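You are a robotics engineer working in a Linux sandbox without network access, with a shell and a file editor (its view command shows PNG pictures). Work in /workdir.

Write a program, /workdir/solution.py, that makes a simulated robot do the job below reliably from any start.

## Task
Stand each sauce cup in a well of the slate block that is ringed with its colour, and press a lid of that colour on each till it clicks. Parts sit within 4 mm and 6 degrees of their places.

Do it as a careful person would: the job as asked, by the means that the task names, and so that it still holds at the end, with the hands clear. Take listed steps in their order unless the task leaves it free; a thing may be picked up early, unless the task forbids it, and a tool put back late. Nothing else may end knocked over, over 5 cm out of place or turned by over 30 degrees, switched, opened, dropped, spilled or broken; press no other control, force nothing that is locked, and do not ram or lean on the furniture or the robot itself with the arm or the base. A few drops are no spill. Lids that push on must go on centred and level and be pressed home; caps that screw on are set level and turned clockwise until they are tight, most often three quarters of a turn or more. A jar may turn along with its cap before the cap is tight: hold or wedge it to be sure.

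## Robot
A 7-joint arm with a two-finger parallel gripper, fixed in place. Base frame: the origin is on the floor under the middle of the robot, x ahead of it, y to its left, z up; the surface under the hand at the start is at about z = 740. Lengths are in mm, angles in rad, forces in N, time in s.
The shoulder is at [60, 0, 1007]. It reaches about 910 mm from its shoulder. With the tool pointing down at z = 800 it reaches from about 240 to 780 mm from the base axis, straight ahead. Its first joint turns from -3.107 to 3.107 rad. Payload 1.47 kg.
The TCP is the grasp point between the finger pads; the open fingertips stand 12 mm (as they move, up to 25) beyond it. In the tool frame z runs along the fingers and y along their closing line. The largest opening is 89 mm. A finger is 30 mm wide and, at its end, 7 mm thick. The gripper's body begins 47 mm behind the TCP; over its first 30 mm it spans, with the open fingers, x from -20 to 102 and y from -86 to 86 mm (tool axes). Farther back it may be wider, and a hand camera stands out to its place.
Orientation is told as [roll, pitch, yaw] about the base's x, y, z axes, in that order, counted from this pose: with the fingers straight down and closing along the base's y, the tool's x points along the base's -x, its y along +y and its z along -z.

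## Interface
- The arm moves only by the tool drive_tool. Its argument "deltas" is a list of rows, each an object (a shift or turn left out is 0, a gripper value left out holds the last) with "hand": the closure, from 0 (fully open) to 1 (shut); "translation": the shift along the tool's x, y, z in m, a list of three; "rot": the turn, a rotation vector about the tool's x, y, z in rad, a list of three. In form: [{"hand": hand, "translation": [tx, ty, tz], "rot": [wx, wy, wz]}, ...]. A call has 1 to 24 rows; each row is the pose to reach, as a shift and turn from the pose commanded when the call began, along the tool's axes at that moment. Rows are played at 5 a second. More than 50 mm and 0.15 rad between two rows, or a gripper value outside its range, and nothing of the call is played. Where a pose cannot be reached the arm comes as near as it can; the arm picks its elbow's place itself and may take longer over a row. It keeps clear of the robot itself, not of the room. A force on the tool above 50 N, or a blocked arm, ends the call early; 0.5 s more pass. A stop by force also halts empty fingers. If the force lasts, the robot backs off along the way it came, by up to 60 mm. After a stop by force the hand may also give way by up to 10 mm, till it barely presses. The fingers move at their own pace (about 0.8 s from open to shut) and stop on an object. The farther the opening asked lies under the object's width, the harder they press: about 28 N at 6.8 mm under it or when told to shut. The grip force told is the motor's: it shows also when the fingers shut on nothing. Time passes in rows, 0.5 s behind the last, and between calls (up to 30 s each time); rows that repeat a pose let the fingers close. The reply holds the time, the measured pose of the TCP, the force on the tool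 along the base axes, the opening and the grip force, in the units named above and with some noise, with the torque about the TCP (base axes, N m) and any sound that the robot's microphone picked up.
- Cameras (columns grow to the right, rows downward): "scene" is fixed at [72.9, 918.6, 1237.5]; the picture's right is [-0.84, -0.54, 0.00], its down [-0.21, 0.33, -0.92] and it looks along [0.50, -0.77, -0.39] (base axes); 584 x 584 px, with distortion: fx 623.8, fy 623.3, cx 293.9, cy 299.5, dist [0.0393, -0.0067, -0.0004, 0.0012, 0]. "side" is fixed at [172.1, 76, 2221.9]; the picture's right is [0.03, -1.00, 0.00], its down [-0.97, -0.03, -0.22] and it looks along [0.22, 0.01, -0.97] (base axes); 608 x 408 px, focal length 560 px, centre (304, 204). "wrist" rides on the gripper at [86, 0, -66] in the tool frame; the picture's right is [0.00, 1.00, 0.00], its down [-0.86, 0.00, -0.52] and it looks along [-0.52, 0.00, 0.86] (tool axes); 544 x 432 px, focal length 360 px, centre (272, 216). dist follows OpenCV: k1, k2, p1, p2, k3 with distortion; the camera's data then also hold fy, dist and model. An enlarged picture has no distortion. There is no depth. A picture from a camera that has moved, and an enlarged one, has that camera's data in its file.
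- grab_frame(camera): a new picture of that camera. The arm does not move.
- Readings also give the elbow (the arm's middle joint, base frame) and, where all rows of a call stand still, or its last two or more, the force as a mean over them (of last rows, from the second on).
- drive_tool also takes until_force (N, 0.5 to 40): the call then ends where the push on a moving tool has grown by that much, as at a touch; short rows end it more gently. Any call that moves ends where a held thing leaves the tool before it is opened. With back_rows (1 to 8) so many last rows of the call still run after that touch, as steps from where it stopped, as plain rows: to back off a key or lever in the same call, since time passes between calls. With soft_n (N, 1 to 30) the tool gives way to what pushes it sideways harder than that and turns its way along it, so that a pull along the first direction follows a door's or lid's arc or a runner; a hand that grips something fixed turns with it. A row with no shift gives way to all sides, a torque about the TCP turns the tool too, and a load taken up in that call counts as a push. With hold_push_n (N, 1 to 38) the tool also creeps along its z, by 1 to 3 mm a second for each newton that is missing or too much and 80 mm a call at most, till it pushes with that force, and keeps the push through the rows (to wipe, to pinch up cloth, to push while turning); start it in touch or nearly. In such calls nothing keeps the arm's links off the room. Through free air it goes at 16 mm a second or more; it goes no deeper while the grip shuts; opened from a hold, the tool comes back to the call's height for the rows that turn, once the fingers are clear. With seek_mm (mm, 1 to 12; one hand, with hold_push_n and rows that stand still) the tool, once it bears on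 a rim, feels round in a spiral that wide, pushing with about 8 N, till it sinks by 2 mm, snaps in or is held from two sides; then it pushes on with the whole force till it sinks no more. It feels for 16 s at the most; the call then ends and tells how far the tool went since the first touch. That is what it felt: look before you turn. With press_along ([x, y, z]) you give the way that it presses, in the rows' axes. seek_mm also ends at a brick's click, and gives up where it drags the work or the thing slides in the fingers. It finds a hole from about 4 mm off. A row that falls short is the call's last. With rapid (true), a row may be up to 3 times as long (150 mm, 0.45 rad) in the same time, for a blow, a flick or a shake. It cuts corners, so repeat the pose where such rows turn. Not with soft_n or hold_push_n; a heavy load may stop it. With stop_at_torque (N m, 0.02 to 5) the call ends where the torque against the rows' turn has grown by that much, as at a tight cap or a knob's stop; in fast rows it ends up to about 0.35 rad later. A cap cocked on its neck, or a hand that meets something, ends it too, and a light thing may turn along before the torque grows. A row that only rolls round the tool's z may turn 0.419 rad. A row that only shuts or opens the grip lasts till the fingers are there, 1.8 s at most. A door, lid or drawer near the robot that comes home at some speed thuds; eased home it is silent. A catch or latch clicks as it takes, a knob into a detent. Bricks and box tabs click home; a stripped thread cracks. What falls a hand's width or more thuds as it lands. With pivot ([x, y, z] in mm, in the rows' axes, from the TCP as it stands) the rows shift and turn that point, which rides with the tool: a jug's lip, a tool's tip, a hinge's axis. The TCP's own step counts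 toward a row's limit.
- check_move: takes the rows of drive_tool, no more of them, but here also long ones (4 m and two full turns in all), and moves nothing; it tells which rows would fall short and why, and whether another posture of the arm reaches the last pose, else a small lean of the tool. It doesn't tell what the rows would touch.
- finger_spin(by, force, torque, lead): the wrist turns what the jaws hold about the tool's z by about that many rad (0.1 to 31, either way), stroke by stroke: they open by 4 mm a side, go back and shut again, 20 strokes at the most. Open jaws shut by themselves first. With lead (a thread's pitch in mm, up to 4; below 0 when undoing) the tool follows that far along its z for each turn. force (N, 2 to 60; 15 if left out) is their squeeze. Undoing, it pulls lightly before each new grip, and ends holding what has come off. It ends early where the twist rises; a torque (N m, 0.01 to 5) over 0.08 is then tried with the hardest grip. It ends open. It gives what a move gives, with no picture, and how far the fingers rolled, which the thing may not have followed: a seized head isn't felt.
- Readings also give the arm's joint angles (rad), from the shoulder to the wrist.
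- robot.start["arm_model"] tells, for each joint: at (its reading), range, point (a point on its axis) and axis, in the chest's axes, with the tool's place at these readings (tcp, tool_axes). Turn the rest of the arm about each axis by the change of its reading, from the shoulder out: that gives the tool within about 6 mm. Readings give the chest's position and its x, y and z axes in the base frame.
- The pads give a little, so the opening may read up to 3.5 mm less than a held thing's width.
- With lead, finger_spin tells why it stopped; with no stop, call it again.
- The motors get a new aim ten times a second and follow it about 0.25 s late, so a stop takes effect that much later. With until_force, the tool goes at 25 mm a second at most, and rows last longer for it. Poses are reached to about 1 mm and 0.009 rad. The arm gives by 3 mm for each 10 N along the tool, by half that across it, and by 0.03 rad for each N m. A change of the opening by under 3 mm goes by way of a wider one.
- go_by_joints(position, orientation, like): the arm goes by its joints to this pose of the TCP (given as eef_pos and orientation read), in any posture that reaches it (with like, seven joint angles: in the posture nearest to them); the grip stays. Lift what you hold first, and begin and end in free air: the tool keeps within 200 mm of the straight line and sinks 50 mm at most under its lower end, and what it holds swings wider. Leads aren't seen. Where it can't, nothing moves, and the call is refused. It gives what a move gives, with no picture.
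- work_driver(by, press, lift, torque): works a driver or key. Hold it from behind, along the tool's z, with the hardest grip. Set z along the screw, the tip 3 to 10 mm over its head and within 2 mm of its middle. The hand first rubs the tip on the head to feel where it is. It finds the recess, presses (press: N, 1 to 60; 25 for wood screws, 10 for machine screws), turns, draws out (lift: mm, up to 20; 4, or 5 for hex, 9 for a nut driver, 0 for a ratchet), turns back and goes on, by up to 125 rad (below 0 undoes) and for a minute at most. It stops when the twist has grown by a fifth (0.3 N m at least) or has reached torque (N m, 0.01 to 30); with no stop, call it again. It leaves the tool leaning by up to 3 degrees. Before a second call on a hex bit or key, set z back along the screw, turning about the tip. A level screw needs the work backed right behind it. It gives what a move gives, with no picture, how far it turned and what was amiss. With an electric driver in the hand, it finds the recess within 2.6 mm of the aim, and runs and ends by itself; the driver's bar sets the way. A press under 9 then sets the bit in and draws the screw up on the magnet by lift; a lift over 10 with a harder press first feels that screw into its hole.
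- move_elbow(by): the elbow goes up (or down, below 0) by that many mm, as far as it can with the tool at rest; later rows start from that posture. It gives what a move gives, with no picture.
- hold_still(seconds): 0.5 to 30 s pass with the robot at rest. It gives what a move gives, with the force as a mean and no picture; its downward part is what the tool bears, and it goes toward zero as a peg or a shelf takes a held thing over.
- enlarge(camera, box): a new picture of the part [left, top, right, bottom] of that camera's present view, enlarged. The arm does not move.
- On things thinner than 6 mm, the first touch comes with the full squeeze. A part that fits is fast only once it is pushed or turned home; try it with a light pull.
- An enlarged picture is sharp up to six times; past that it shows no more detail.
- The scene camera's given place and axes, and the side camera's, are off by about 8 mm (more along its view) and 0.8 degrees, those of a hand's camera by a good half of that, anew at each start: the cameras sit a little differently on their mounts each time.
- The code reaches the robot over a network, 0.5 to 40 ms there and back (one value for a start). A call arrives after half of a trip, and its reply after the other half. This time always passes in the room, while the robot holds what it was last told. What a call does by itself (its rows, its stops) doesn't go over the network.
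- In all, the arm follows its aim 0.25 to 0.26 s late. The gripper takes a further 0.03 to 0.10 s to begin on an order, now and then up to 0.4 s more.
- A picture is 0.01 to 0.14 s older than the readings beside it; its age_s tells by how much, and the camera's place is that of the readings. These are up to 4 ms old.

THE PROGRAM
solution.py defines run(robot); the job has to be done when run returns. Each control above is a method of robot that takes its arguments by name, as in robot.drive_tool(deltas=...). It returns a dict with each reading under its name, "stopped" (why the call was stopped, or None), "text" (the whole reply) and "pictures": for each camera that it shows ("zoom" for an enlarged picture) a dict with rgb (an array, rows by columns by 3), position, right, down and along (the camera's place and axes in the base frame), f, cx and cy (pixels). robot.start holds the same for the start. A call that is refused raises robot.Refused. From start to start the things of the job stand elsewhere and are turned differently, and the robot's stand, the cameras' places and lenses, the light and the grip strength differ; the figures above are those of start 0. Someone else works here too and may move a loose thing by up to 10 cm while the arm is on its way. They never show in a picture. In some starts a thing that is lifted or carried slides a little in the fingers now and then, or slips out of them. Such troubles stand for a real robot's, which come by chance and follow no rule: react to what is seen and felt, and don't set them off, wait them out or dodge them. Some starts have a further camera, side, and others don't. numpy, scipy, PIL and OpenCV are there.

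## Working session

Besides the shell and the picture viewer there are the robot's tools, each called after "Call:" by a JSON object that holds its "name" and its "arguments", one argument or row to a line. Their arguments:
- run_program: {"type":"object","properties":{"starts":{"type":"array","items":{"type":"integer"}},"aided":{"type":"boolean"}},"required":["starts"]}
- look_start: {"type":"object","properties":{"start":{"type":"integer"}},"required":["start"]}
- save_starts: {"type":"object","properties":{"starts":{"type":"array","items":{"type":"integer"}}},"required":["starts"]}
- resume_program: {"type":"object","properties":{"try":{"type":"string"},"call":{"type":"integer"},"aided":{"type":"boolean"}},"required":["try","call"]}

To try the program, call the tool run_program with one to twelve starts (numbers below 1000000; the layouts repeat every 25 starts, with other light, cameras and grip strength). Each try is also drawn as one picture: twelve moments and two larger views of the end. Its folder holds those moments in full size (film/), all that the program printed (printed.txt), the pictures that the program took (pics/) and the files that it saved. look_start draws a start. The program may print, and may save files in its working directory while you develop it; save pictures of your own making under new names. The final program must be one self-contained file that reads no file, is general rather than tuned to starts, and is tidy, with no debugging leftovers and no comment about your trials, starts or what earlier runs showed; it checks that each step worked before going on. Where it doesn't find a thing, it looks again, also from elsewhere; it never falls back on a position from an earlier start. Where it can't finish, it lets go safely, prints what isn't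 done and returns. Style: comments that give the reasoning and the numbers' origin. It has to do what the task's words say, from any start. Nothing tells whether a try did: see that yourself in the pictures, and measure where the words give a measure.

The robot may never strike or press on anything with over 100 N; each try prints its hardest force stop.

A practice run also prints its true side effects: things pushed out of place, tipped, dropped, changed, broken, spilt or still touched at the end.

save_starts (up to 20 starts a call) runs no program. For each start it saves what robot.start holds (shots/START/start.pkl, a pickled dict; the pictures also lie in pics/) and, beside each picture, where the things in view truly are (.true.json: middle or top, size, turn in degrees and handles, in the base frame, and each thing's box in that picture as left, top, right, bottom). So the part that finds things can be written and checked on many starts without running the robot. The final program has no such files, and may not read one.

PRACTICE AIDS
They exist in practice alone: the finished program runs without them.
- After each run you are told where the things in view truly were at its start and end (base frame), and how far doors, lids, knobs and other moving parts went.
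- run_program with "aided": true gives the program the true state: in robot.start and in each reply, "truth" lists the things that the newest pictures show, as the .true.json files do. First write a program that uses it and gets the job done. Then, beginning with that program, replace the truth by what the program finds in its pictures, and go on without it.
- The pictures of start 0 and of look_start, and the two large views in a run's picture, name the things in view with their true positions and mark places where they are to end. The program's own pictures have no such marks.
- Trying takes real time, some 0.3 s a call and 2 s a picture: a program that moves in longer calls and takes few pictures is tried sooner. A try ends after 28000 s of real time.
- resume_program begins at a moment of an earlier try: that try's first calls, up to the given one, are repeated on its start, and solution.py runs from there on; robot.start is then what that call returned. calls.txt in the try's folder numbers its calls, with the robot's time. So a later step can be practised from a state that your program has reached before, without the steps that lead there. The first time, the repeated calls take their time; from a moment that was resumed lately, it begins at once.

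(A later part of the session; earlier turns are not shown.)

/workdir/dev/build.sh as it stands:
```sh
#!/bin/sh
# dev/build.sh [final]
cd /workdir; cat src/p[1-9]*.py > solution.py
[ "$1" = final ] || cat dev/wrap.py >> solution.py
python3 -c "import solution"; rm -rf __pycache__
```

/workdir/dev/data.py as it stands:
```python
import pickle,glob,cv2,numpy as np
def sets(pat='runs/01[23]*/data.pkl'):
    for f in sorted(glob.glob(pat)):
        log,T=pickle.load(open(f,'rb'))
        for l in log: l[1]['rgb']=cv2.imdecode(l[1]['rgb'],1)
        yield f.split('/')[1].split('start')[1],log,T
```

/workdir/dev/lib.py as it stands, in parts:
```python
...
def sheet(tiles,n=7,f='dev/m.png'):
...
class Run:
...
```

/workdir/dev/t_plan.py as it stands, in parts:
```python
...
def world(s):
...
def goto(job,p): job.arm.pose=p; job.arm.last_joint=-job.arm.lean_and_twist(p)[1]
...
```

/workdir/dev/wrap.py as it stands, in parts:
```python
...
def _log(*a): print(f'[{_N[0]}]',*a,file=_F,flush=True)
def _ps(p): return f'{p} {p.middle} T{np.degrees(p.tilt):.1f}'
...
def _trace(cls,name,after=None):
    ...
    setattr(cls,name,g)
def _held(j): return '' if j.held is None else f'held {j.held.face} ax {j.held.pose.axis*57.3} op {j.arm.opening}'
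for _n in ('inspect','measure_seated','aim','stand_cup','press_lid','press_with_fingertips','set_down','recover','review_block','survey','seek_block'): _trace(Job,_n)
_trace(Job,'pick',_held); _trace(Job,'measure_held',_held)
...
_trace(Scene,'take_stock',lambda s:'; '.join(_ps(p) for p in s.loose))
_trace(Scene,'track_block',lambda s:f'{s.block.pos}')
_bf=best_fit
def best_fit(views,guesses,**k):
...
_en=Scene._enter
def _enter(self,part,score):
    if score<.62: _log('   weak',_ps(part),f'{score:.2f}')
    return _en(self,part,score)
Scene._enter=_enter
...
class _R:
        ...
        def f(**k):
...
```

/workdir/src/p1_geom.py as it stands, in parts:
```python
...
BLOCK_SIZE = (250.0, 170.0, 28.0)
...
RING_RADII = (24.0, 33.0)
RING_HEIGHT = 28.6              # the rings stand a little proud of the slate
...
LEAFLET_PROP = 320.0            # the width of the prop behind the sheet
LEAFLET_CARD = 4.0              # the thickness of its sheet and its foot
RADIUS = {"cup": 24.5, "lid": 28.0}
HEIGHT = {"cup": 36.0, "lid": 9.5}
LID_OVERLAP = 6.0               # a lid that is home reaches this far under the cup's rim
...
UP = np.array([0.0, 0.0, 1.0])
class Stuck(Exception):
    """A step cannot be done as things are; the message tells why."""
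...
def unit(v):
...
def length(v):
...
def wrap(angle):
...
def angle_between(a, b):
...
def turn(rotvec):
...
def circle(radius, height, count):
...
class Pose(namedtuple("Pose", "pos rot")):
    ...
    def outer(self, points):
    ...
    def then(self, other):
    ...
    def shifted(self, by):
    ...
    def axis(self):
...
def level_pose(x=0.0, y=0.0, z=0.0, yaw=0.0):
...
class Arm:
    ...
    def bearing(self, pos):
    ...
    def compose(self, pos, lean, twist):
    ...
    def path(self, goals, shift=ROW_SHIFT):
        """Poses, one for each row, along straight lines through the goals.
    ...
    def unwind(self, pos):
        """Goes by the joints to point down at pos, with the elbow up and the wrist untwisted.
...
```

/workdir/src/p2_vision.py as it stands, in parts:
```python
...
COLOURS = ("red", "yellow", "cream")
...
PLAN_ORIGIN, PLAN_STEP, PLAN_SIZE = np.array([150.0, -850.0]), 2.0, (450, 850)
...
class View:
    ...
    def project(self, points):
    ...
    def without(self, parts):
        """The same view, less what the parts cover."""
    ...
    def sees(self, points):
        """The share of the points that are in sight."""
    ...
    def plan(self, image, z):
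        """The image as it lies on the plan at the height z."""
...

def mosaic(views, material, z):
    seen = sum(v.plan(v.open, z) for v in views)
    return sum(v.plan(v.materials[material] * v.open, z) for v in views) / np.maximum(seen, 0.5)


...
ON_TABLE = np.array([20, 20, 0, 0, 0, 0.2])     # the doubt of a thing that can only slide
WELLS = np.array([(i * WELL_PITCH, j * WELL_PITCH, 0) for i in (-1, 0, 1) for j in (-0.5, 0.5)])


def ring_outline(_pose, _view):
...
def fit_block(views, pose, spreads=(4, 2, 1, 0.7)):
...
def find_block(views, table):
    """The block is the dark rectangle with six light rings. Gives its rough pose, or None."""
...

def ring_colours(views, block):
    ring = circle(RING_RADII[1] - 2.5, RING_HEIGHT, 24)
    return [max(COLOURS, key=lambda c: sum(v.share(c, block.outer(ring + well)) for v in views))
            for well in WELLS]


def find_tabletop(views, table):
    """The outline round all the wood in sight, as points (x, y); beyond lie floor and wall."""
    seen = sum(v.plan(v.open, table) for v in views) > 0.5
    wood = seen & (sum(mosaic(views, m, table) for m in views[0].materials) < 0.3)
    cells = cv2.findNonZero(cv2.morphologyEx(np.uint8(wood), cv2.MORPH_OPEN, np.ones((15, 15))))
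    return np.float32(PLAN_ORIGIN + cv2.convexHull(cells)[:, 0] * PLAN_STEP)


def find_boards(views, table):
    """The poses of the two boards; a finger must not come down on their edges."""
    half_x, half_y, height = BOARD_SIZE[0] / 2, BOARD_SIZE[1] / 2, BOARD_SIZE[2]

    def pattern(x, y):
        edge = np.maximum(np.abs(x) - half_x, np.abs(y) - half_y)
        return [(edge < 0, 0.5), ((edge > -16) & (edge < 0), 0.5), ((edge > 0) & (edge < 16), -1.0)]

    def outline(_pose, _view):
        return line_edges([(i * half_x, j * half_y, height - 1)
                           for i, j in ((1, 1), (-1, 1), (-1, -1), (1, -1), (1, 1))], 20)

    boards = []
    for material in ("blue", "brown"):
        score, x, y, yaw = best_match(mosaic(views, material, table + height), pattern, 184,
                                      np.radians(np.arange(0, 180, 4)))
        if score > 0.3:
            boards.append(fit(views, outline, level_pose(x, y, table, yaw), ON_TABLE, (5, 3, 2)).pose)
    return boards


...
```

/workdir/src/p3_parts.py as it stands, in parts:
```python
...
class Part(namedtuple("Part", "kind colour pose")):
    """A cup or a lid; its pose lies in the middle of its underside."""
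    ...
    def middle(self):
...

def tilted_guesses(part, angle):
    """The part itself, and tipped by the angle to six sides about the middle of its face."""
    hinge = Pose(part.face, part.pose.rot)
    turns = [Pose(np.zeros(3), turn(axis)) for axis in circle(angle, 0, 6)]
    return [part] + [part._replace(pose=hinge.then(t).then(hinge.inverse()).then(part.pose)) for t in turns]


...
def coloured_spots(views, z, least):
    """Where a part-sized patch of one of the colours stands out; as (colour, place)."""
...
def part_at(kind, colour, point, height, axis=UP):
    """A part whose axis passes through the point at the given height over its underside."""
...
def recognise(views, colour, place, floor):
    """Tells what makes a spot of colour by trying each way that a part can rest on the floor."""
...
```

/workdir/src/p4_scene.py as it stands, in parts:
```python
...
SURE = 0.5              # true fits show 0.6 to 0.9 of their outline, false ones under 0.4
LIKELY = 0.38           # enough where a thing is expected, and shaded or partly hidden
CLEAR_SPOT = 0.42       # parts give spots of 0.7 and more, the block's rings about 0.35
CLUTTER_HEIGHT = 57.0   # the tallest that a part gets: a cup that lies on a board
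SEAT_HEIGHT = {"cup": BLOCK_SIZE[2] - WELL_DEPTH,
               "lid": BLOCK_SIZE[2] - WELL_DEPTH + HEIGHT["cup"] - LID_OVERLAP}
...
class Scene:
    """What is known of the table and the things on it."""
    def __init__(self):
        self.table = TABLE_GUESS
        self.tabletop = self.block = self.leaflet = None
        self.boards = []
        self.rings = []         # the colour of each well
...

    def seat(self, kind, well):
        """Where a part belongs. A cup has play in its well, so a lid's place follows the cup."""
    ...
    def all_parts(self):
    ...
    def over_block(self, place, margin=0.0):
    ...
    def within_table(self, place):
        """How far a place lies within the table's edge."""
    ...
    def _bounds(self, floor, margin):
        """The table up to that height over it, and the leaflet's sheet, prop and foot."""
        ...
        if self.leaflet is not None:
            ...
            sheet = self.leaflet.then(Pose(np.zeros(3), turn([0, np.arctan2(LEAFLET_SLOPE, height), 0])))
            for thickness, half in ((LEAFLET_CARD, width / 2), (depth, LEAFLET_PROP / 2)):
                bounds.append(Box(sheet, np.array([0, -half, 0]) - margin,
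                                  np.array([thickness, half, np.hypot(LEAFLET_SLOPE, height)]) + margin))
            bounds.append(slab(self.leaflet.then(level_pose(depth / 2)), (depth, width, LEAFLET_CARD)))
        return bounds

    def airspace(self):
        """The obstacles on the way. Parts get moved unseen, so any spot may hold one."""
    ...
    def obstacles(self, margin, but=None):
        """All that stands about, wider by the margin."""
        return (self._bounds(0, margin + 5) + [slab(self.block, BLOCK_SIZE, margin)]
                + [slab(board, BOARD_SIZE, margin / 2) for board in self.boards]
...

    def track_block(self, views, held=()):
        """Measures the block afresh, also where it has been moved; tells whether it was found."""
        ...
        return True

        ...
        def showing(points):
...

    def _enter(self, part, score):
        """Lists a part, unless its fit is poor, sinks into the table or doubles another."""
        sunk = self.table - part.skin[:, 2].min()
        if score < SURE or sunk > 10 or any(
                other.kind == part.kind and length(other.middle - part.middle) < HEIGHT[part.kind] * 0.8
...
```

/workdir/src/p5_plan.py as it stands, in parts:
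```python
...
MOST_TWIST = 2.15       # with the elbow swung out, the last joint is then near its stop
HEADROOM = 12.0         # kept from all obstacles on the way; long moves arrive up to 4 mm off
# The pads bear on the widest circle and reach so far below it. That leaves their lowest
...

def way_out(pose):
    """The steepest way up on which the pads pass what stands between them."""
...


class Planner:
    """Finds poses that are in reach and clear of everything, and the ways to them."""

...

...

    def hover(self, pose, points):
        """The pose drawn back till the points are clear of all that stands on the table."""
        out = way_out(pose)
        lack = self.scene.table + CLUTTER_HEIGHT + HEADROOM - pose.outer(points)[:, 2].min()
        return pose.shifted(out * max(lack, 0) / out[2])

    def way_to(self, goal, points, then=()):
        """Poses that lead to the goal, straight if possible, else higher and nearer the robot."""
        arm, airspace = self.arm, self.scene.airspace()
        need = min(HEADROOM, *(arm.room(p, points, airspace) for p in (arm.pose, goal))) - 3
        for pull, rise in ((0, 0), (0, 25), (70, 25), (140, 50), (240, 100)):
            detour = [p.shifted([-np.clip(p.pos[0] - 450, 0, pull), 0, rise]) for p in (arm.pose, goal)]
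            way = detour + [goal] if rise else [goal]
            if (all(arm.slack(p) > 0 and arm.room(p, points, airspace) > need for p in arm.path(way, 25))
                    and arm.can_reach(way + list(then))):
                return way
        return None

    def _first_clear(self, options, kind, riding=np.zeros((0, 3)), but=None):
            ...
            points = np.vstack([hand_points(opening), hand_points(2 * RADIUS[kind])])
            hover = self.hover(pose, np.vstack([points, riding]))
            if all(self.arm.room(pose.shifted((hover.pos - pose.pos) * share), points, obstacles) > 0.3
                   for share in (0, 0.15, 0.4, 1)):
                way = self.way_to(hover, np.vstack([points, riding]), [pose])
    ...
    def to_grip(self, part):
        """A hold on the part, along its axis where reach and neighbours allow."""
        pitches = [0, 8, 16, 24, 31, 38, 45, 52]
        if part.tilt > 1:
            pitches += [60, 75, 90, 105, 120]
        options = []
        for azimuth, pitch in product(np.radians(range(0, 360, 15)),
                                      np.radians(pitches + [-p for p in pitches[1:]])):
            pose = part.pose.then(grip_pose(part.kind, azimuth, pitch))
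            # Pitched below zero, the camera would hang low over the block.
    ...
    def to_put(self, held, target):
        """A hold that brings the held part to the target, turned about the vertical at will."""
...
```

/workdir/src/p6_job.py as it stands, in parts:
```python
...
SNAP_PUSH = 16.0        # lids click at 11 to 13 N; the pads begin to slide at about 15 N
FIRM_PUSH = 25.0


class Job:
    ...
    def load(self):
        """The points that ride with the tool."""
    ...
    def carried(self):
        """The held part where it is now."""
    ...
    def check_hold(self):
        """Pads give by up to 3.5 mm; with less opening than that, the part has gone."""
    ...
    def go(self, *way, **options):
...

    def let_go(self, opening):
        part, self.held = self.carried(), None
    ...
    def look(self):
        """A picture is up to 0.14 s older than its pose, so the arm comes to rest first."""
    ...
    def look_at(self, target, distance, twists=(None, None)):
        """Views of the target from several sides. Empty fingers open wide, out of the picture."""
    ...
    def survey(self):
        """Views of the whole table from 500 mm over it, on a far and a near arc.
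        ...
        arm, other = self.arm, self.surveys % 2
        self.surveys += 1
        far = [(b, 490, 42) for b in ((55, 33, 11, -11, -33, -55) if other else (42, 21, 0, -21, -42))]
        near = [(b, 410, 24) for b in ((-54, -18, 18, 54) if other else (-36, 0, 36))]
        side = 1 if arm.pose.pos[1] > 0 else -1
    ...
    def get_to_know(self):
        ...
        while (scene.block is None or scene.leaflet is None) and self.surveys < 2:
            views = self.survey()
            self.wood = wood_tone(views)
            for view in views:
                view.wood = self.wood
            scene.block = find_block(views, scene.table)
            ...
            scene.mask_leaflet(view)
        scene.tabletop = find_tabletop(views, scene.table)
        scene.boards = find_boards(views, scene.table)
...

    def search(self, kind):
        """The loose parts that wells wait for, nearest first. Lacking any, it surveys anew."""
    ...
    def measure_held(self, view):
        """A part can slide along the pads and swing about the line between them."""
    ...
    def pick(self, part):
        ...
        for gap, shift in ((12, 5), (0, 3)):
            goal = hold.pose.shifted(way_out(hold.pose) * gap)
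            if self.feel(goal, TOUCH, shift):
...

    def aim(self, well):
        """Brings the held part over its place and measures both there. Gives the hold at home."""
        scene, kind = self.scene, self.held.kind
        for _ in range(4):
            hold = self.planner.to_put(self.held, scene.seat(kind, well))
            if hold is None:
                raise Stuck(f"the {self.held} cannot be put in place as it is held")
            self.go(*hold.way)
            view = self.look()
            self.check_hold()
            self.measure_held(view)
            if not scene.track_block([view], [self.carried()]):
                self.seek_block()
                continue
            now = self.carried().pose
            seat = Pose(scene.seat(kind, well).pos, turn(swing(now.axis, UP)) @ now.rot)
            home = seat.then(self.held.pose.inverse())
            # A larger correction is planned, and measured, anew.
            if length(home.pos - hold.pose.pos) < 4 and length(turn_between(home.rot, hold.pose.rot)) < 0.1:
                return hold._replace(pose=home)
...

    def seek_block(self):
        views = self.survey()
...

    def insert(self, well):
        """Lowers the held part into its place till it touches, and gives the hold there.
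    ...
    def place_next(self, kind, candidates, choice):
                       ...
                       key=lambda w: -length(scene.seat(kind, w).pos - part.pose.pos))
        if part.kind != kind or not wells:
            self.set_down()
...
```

```bash
cd /workdir && cat > dev/ed.py <<'E'
def sub(f,a,b):
    s=open(f).read(); assert s.count(a)==1,(f,a,s.count(a)); open(f,'w').write(s.replace(a,b))
def between(f,a,b,new):
    s=open(f).read(); assert s.count(a)==1,(f,a,s.count(a)); i=s.index(a); k=s.index(b,i+1); open(f,'w').write(s[:i]+new+s[k:])
g,v,p,sc,pl,j=[f'/workdir/src/p{i}_{n}.py' for i,n in enumerate('geom vision parts scene plan job'.split(),1)]
E
cd dev && python3 - <<'E'
from ed import *
sub(g,'''LEAFLET_CARD = 4.0              # the thickness of its sheet and its foot
''','''LEAFLET_FOOT = 4.0              # the thickness of the card that it stands on
''')
sub(sc,'''            for thickness, half in ((LEAFLET_CARD, width / 2), (depth, LEAFLET_PROP / 2)):''','''            # The sheet counts as so thick that it cannot slip between the hand's points.
            for thickness, half in ((20, width / 2), (depth, LEAFLET_PROP / 2)):''')
sub(sc,'(depth, width, LEAFLET_CARD)','(depth, width, LEAFLET_FOOT)')
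between(pl,'def way_out(pose):','class Planner','')
between(pl,'    def hover(self','    def way_to','''    def hover(self, pose, points):
        """The pose drawn back till the points are clear of all that stands on the table.

        It goes the steepest way on which the pads pass what stands between them, or along
        the fingers where that keeps farther from the leaflet.
        """
        lack = self.scene.table + CLUTTER_HEIGHT + HEADROOM - pose.outer(points)[:, 2].min()
        ways = [UP - pose.rot[:, 1] * pose.rot[2, 1]] + [-pose.axis] * int(pose.axis[2] < -0.5)
        leaflet = self.scene.airspace()[1:]

        def room(shift):
            return min(HEADROOM, *(self.arm.room(pose.shifted(shift * share), points, leaflet)
                                   for share in (0.5, 1)))

        return pose.shifted(max((way * max(lack, 0) / way[2] for way in ways), key=room))

''')
sub(pl,'for share in (0, 0.15, 0.4, 1)):','for share in (0, 0.15, 0.4, 0.7, 1)):')
sub(pl,'''        pitches = [0, 8, 16, 24, 31, 38, 45, 52]
        if part.tilt > 1:
            pitches += [60, 75, 90, 105, 120]
        options = []
        for azimuth, pitch in product(np.radians(range(0, 360, 15)),
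                                      np.radians(pitches + [-p for p in pitches[1:]])):
''','''        pitches = np.radians([8, 16, 24, 31, 38, 44, 49, 54, 60, 67, 75, 90, 105, 120])
        pitches = pitches[pitches < MOST_LEAN + part.tilt]
        options = []
        for azimuth, pitch in product(np.radians(range(0, 360, 6)), np.r_[0, pitches, -pitches]):
''')
sub(pl,'''HEADROOM = 12.0 ''','''MOST_LEAN = 1.0         # past this, the gripper's body meets the table before the pads do
HEADROOM = 12.0 ''')
sub(pl,'''            hover = self.hover(pose, np.vstack([points, riding]))
            if all(self.arm.room(pose.shifted((hover.pos - pose.pos) * share), points, obstacles) > 0.3
                   for share in (0, 0.15, 0.4, 0.7, 1)):''','''            if self.arm.room(pose, points, obstacles) < 0.3:
                continue
            hover = self.hover(pose, np.vstack([points, riding]))
            if all(self.arm.room(pose.shifted((hover.pos - pose.pos) * share), points, obstacles) > 0.3
                   for share in (0.15, 0.4, 0.7, 1)):''')
sub(j,'hold.pose.shifted(way_out(hold.pose) * gap)','hold.pose.shifted(unit(hold.hover.pos - hold.pose.pos) * gap)')
E
cd ..; python3 dev/t_plan.py 1 2 3 6 8 9 10 11 12 16 18 23
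```

```text
1 12 cup[614. 355.] p60 g8 sl13 leaf214 out1.0 put6 0.4s
2 12 cup[800. 444.] p44 g8 sl11 leaf87 out1.0 put6 0.2s; lid[ 747. -374.] p24 g8 sl36 leaf140 out1.0 put6 0.3s
3 12 lid[ 873. -248.] p44 g8 sl14 leaf13 out0.7 put6 0.3s
6 12 cup[802. 271.] p38 g8 sl24 leaf19 out1.0 put6 0.4s; lid[ 875. -267.] p54 g3 sl7 leaf7 out0.6 put6 0.4s
8 12 cup[672. 465.] p31 g8 sl28 leaf187 out1.0 put6 0.3s; cup[813. 419.] p60 g8 sl11 leaf59 out1.0 put6 0.3s; lid[ 865. -209.] p38 g8 sl18 leaf12 out0.8 put6 0.3s
9 12 cup[722. 440.] p24 g8 sl30 leaf153 out1.0 put6 0.3s; lid[ 811. -285.] p31 g8 sl24 leaf16 out1.0 put6 0.3s
10 12 cup[852. 348.] p44 g8 sl9 leaf86 out1.0 put6 0.2s; lid[ 734. -482.] p31 g8 sl11 leaf146 out1.0 put6 0.3s
11 12 NONE cream cup [818. 311. 758.] see=True
12 12 cup[665. 534.] p38 g8 sl17 leaf158 out1.0 put6 0.3s; lid[ 890. -106.] p54 g5 sl4 leaf9 out0.6 put6 0.6s
16 12 cup[604. 455.] p75 g8 sl35 leaf165 out1.0 put0 0.5s; lid[ 820. -213.] p24 g8 sl29 leaf59 out1.0 put6 0.3s
18 12 cup[817. 294.] p31 g8 sl28 leaf16 out1.0 put6 0.3s; lid[ 839. -318.] p38 g8 sl15 leaf13 out1.0 put6 0.3s
23 12 cup[839. 313.] p38 g8 sl13 leaf13 out0.8 put6 0.3s
```

```bash
cd /workdir/dev && python3 - <<'E'
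from ed import *
sub(sc,'self._bounds(0, margin + 5)','self._bounds(0, margin + 3)')
E
cat > t_map.py <<'E'
from t_plan import *
job=world(12); sc=job.scene; arm=job.arm; sc.boards=[]
for kind,ly,side in (('lid',155,-1),('lid',55,-1),('lid',-45,-1),('cup',-45,1),('cup',55,1),('cup',155,1)):
    sc.leaflet=level_pose(770,ly,740); sc.block=level_pose(600,ly,740,np.pi/2); print(kind,ly)
    for gap in (20,30,40,55):
        row=''
        for x in range(800,920,15):
            p=Part(kind,'red',level_pose(x,ly+side*(210+gap+RADIUS[kind]),740)); sc.loose=[p]
            if length(p.middle-arm.shoulder)>902: break
            goto(job,arm.compose([700,p.middle[1],950],np.zeros(3),0)); job.planner.way_to=lambda *a:[1]
            h=job.planner.to_grip(p); row+='X' if h is None else f'{h.opening/2-RADIUS[kind]:.0f}'
        print('  gap',gap,row)
E
python3 t_map.py; cd ..; python3 - <<'E'
import sys; sys.path.insert(0,'dev')
from t_plan import *
P=np.array([[*p.middle,p.kind=='lid'] for s in range(25) for p in world(s).scene.loose])
d=np.linalg.norm(P[:,:3]-[60,0,1007],axis=1); print(np.sort(d)[-15:]); print(np.histogram(P[:,0],np.arange(300,951,50)))
E
```

```text
lid 155
  gap 20 8555583X
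  gap 30 58588853
  gap 40 88888855
  gap 55 88888888
lid 55
  gap 20 55553XX
  gap 30 88558XX
  gap 40 8888883
  gap 55 888885
lid -45
  gap 20 33XXX
  gap 30 5853X
  gap 40 558XX
  gap 55 8885
cup -45
  gap 20 5333XXX
  gap 30 58855XX
  gap 40 888885X
  gap 55 8888555
cup 55
  gap 20 3XXXX
  gap 30 5533X
  gap 40 8588X
  gap 55 8885
cup 155
  gap 20 XX
  gap 30 5X
  gap 40 5
  gap 55 8
[849.4  849.72 851.81 852.04 856.32 869.05 871.98 875.68 876.8  881.25 889.45 895.88 896.75 898.19 900.2 ]
(array([ 2, 12, 44, 40, 28, 33, 32, 42, 42,  7, 13,  5,  0]), array([300, 350, 400, 450, 500, 550, 600, 650, 700, 750, 800, 850, 900, 950]))
```

```bash
cd /workdir/dev && cat t_det.py && python3 - <<'E'
from ed import *
sub(p,'''def tilted_guesses(part, angle):''','''def is_filled(views, part):
    """Tells whether the part's inside shows its colour; the ring of an empty well has edges too."""
    inside = np.vstack([centre + circle(10, 0, 12) for centre in (part.face, part.middle)])
    return max(view.share(part.colour, inside) for view in views) > 0.3


def tilted_guesses(part, angle):''')
E
cat > t_fill.py <<'E'
from lib import *
import re
out=[]
for d in sorted(glob.glob('/workdir/runs/01[46]*')):
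    r=Run(d.split('/')[-1]); ring=[]
    for l in open(d+'/log.txt'):
        m=re.search(r'take_stock \[\[(.*?)\].*?-> None (.*)',l)
        if not m: continue
        V=[r[int(x[1:])] for x in m[1].split(', ')]
        for c,k,pos in re.findall(r'(\w+) (\w+) \[(.*?)\]',m[2]):
            p=part_at(k,c,np.array(pos.split(),float),HEIGHT[k]/2); W=[v for v in V if v.sees(p.skin)>.6][:3]
            ins=np.vstack([q+circle(10,0,12) for q in (p.face,p.middle)])
            if W: out.append((round(max(v.share(c,ins) for v in W),2),d[-8:],str(p),pos))
        if len(ring)<12:
          for w in WELLS:
            p=Part('cup','cream',r.block.then(level_pose(*w[:2],12))); ins=np.vstack([q+circle(10,0,12) for q in (p.face,p.middle)]);W=[v for v in V if v.sees(p.skin)>.6][:3]
            ring.append(round(max([v.share(c,ins) for v in W for c in COLOURS]+[0]),2))
    print(ring)
print(len(out),sorted(out)[:8])
r=Run('016_start102'); p=part_at('cup','cream',np.array([630.6,136.8,763.1]),18); ins=np.vstack([q+circle(10,0,12) for q in (p.face,p.middle)]); print([(r[i].share('cream',ins),r[i].sees(p.skin),r[i].sees(ins)) for i in (12,13)])
E
python3 t_fill.py
```

```text
from lib import *
C=pickle.load(open('dev/cal.pkl','rb'))
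def colour_of(n): return 'red' if n.startswith(('red','hot')) else 'yellow' if n.startswith(('yellow','must')) else 'cream'
def hide_leaflet(v,L):
    h=LEAFLET_SIZE[1]/2
    v.hide(L.outer([(0,h,0),(0,-h,0),(134,h,265),(134,-h,265),(193,h,0),(193,-h,0)]),3)

if __name__=='__main__':
  R=[];R2=[];TL=[]
  for n,log,T in sets():
    wood,e,b,L=C[n]; e=Pose(*e); L=Pose(*L); z=b[0][2]
    S=[View(l[1],Pose(*l[2]),l[3],e,wood) for l in log[:5]]
    for v in S: hide_leaflet(v,L)
    t0=time.time()
    P=[t for t in T if t['name'].endswith(('sauce cup','cup lid'))]
    out=[]; fs=[]; k=0
    for c,p in coloured_spots(S,762,.42):
        t=min(P,key=lambda t:length((t['centre']-p)[:2])); d=length((t['centre']-p)[:2])
        if not any(v.sees(p) for v in S): continue
        part,sc=recognise([v for v in S if v.sees(p)],c,p,z)
        if d>25:
            fs.append(round(float(sc),2))
            if sc>.5 and len(TL)<10: TL+=[tile(v,p,[part],txt=n+' F %.2f'%sc) for v in S if v.sees(p)][:1]
            continue
        k+=1
        err=part.middle-t['centre']; te=np.degrees(part.tilt)-t['tilt']
        R.append((part.kind=='cup',*err,te,sc))
        if part.kind!=t['name'][-3:] or length(err)>6 or abs(te)>13 or sc<.5: out.append(f"\n    S {t['name']} T{t['tilt']} {part} {err} {te:.0f} {sc:.2f} n{sum(v.sees(p) for v in S)}")
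        V=[View(l[1],Pose(*l[2]),l[3],e,wood) for l in log if l[0]==(t['name'],tuple(t['centre']))]
        if V:
            part,sc=best_fit(V,tilted_guesses(part,.2))
            err=part.middle-t['centre']; te=np.degrees(part.tilt)-t['tilt']
            R2.append((part.kind=='cup',*err,te,sc))
            if length(err)>(2 if n!='116' else 5) or abs(te)>3 or sc<.4: TL+=[tile(v,t['centre'],[part],txt=n+' T%d'%t['tilt']) for v in V]; out.append(f"\n    C {t['name']} T{t['tilt']} {part} {err} {te:.0f} {sc:.2f}")
    print(n,k,'false',len(fs),sorted(fs)[-3:],round(time.time()-t0,1),''.join(out))
  for r in (R,R2):
    r=np.array(r)
    for k in (0,1): print(r[r[:,0]==k].mean(0),r[r[:,0]==k].std(0))
  sheet(TL[:28])
[0.0, 0.0, 0.0, 0.0, 0.0, 0.0, 0, 0, 0.0, 0, 0.03, 0]
[0.0, 0.0, 0.0, 0.0, 0.0, 0.0, 0, 0, 0, 0, 0, 0.07]
[0.0, 0.0, 0.0, 0.0, 0.0, 0.0, 0, 0.03, 0, 0.1, 0, 0.29]
[0.0, 0.0, 0.0, 0.0, 0.0, 0.0, 0, 0.08, 0, 0.17, 0, 0.28]
[0.0, 0.0, 0.0, 0.0, 0.0, 0.0, 0, 0, 0, 0, 0, 0]
404 [(0.0, 'start102', 'yellow lid', '566.7 186.6 786.8'), (0.54, 'start102', 'cream lid', ' 523.1 -291.2  750.3'), (0.63, 'start102', 'cream cup', '389.7 221.9 758.7'), (0.72, 'start102', 'cream cup', '388.2 224.  758.1'), (0.8, 'start106', 'cream cup', '524.8 200.4 763.4'), (0.81, 'start102', 'cream cup', '389.1 222.  758. '), (0.85, 'start102', 'cream cup', '653.6 319.9 765.3'), (0.85, 'start102', 'cream cup', '653.7 320.4 765.9')]
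[(0.3333333134651184, 0.3958333333333333, 0.5), (0.0, 0.0, 0.0)]
```

```bash
cd /workdir && grep -h 'weak' runs/016*/log.txt | awk '$NF>=0.5' | cut -c1-100; grep -n '523.1 -291\|566.7 186.6' runs/016_start102/log.txt | cut -c1-60
```

```text
[56]    weak cream cup [630.6 136.8 763.1] T9.2 0.54
[187]    weak cream lid [ 523.1 -291.2  748.2] T12.2 0.60
[51]    weak yellow cup [801.7 271.2 760.5] T10.0 0.58
[48]    weak red cup [ 878.1 -105.   760.7] T40.8 0.57
[292]    weak cream lid [ 212.1 -285.1  741.5] T19.0 0.61
126:[187]    weak cream lid [ 523.1 -291.2  748.2] T12.2 0.6
127:[187] take_stock [[V35, V36]] -> None yellow cup [799.9 
130:[195] take_stock [[V37, V38]] -> None yellow cup [799.9 
154:[223] take_stock [[V42, V43]] -> None yellow cup [799.9 
177:[251] take_stock [[V47, V48]] -> None yellow cup [799.7 
215:[287] take_stock [[V54, V55]] -> None cream lid [ 627.3 
245:[314] take_stock [[V58, V59]] -> None cream lid [ 627.3 
```

```bash
cd /workdir && grep '^.292. take' runs/016_start12/log.txt | cut -c1-40; cd dev; python3 - <<'E'
from lib import *
r=Run('016_start102'); q=Run('016_start12'); T=[]
def t(v,c):
    im=(v.rgb*(0.75+0.25*v.open[...,None])).astype(np.uint8); cv2.circle(im,tuple(int(x) for x in v.project(np.array(c))),20,(0,255,0)); return cv2.resize(im,None,fx=.7,fy=.7)
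T=[t(r[i],[523,-291,750]) for i in (35,36)]+[t(r[i],[567,187,787]) for i in (58,59)]
T+=[t(q[i],[212,-285,741]) for i in range(len(q.V)) if 285<q.V[i][0]<=292]
sheet(T,3,'m.png')
E
```

```text
[292] take_stock [[V54, V55]] -> None re
```

View /workdir/dev/m.png

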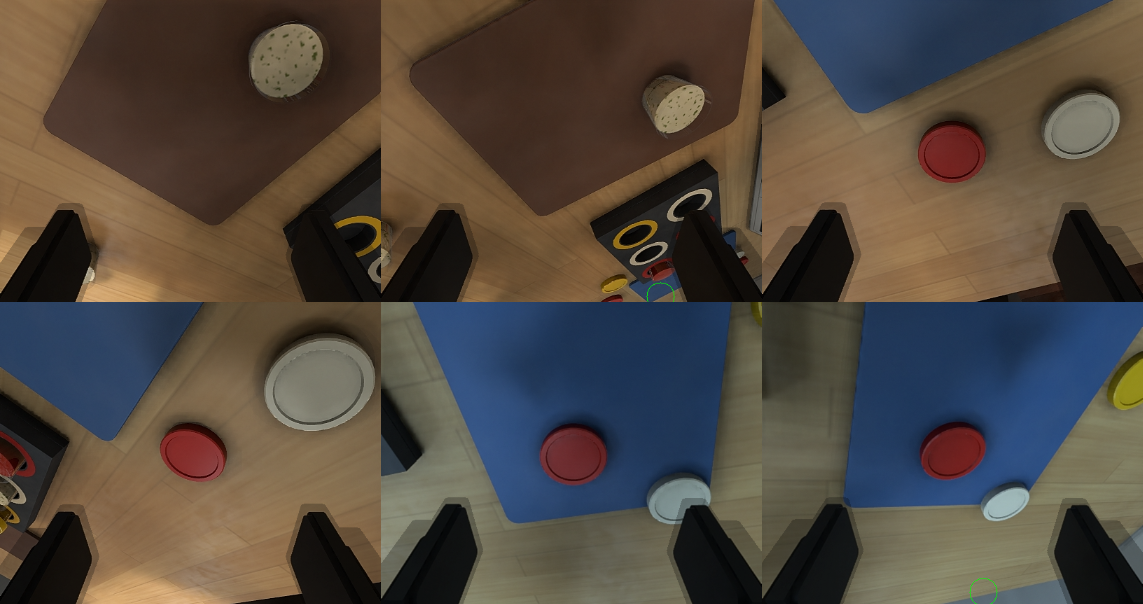

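```bash
cd /workdir/dev && python3 - <<'E'
from ed import *
sub(p,'for view in views) > 0.3','for view in views) > 0.45')
sub(p,'    return max(view.share(part.colour, inside) for view in views) > 0.45','    return any(view.share(part.colour, inside) > 0.45 for view in views)')
sub(v,'''def mosaic(views, material, z):''','''def showing(views, points):
    """The three views that show the points best. Under 35 degrees, things hide each other."""
    steep = [v for v in views if unit(v.pose.pos - np.mean(points, axis=0))[2] > 0.57]
    return sorted((v for v in steep if v.sees(points) > 0.6), key=lambda v: -v.sees(points))[:3]


def mosaic(views, material, z):''')
between(v,'def find_tabletop','def find_boards','''def find_tabletop(views, table, known):
    """The outline round the known one and all the wood in sight; beyond lie floor and wall."""
    seen = sum(v.plan(v.open, table) for v in views) > 0.5
    wood = seen & (sum(mosaic(views, m, table) for m in views[0].materials) < 0.3)
    cells = np.argwhere(cv2.morphologyEx(np.uint8(wood), cv2.MORPH_OPEN, np.ones((15, 15))).T)
    return cv2.convexHull(np.float32(np.vstack([known, PLAN_ORIGIN + cells * PLAN_STEP])))[:, 0]


''')
sub(v,'''def find_tabletop(''','''def ring_match(views, block, colours):
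    """The share of the rings in sight that has the expected colour."""
    rings = [block.outer(RING_BAND + well) for well in WELLS]
    shares, weights = zip(*((v.share(colour, ring), v.sees(ring) + 1e-6)
                            for v in views for colour, ring in zip(colours, rings)))
    return np.average(shares, weights=weights)


def find_tabletop(''')
between(v,'def ring_colours','def ring_match','''def ring_colours(views, block):
    return [max(COLOURS, key=lambda c: sum(v.share(c, block.outer(RING_BAND + well)) for v in views))
            for well in WELLS]


''')
sub(v,'''for j in (-0.5, 0.5)])
''','''for j in (-0.5, 0.5)])
RING_BAND = circle(RING_RADII[1] - 2.5, RING_HEIGHT, 24)
''')
sub(sc,'''        self.tabletop = self.block = self.leaflet = None
''','''        self.tabletop = np.zeros((0, 2))
        self.block = self.leaflet = None
''')
between(sc,'    def track_block','    def _enter','''    def track_block(self, views):
        """Measures the block afresh near its last place; tells whether it is there."""
        views = [v.without(self.all_parts()) for v in views]
        return self._accept_block(views, fit_block(views, self.block))

    def refind_block(self, views):
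        """Looks for the block all over the table. Only the colours tell its two ends apart."""
        rough = find_block(views, self.table)
        return rough is not None and self._accept_block(views, max(
            (fit_block(views, rough.then(level_pose(yaw=yaw))) for yaw in (0, np.pi)),
            key=lambda found: ring_match(views, found.pose, self.rings)))

    def _accept_block(self, views, found):
        good = found.score > LIKELY and ring_match(views, found.pose, self.rings) > LIKELY
        if good:
            self.block = found.pose
        return good

    def take_stock(self, views, least=CLEAR_SPOT):
        """Brings the list of loose parts up to date wherever the views show the table."""
        known, self.loose = self.loose, []
        for part in known:
            seen_by = showing(views, part.skin)
            if seen_by:
                self._enter(seen_by, *best_fit(seen_by, tilted_guesses(part, 0.2)))
            else:
                self.loose.append(part)
        for colour, place in coloured_spots(views, self.table + 22, least):
            seen_by = showing(views, place + circle(RADIUS["cup"], 0, 12))
            if not seen_by or self.within_table(place) < 10:
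                continue
            if not seen_by[0].without(self.all_parts()).sees(place):
                continue
            floors = [self.table]
            if self.over_block(place, 20):
                floors += [self.table + BLOCK_SIZE[2], self.table + SEAT_HEIGHT["lid"] + LID_OVERLAP]
            part, score = max((recognise(seen_by, colour, place, floor) for floor in floors), key=itemgetter(1))
            self._enter(showing(views, part.skin), part, score)

''')
sub(sc,'def _enter(self, part, score):','def _enter(self, views, part, score):')
sub(sc,'if score < SURE or sunk > 10 or any(','if score < SURE or sunk > 10 or not is_filled(views, part) or any(')

sub(j,'''    def let_go(self, opening):''','''    def unwind(self):
        """Rows leave the elbow wherever it drifts to; this puts it back, high up near the robot."""
        arm = self.arm
        home = arm.shoulder * [1, 1, 0] + turn(UP * arm.bearing(arm.pose.pos)) @ [400, 0, self.scene.table + 300]
        with suppress(Stuck):
            if length(arm.pose.pos - home) > 130:
                self.go(*self.planner.way_to(arm.compose(home, np.zeros(3), 0), self.load()) or [])
            if length(arm.pose.pos - home) < 130:
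                arm.unwind(home)

    def let_go(self, opening):''')
sub(j,'''        self.surveys += 1
''','''        self.surveys += 1
        self.unwind()
''')
sub(j,'find_tabletop(views, scene.table)','find_tabletop(views, scene.table, scene.tabletop)')
sub(j,'''                views = self.survey()
                scene.track_block(views)
                scene.take_stock(views, least)
''','''                scene.take_stock(self.look_round(), least)
''')
between(j,'    def seek_block','    def insert','')
sub(j,'''    def search(self, kind):''','''    def look_round(self):
        """A later survey, which also finds the block if it has been moved."""
        scene, views = self.scene, self.survey()
        if self.held is not None:
            views = [v.without([self.held._replace(pose=v.tool.then(self.held.pose))]) for v in views]
        if not (scene.track_block(views) or scene.refind_block(views)):
            raise Stuck("the slate block is not to be seen")
        scene.tabletop = find_tabletop(views, scene.table, scene.tabletop)
        scene.boards = find_boards(views, scene.table)
        return views

    def search(self, kind):''')
between(j,'    def aim(self','            now = self.carried()','''    def aim(self, well):
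        """Brings the held part over its place, and there measures it and the block.

        Gives the hold at which the part will be home.
        """
        scene, kind, looked_round = self.scene, self.held.kind, False
        for _ in range(5):
            hold = self.planner.to_put(self.held, scene.seat(kind, well))
            if hold is None:
                raise Stuck(f"the {self.held} cannot be put in place as it is held")
            self.go(*hold.way)
            view = self.look()
            self.check_hold()
            self.measure_held(view)
            if not scene.track_block([view.without([self.carried()])]) and not looked_round:
                self.look_round()
                looked_round = True
                continue
''')
sub(j,'''            self.seek_block()
        for kind''','''            self.look_round()
            views = self.look_at(scene.block.outer(UP * RING_HEIGHT), 300)
        for kind''')
sub(j,'''        if part.kind != kind or not wells:''','''        if part.kind != kind or not wells or angle_between(self.held.pose.axis, -UP) > MOST_SLANT:''')
sub(j,'''FIRM_PUSH = 25.0
''','''FIRM_PUSH = 25.0
MOST_SLANT = 0.72       # a part held more aslant hides the block from the camera: it is gripped anew
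''')
w='/workdir/dev/wrap.py'
sub(w,"'seek_block')","'look_round')")
sub(w,"""def _enter(self,part,score):
    if score<.62: _log('   weak',_ps(part),f'{score:.2f}')
    return _en(self,part,score)""","""def _enter(self,views,part,score):
    if score<.62 or not is_filled(views,part): _log('   weak',_ps(part),is_filled(views,part),f'{score:.2f}')
    return _en(self,views,part,score)
_ab=Scene._accept_block
def _acc(self,views,f):
    _log('   block',f'{f.score:.2f} {ring_match(views,f.pose,self.rings):.2f}',f.pose.pos); return _ab(self,views,f)
Scene._accept_block=_acc
_trace(Job,'unwind',lambda j:f"{j.robot.d['joint angles']} {j.arm.pose.pos}")""")
sub(w,"_trace(Scene,'track_block',lambda s:f'{s.block.pos}')\n","")
sub(w,"op {j.arm.opening}'\nfor","op {j.arm.opening} J {np.array(j.robot.d[\"joint angles\"])}'\nfor")
E
cd ..; dev/build.sh && echo built
```

```text
built
```

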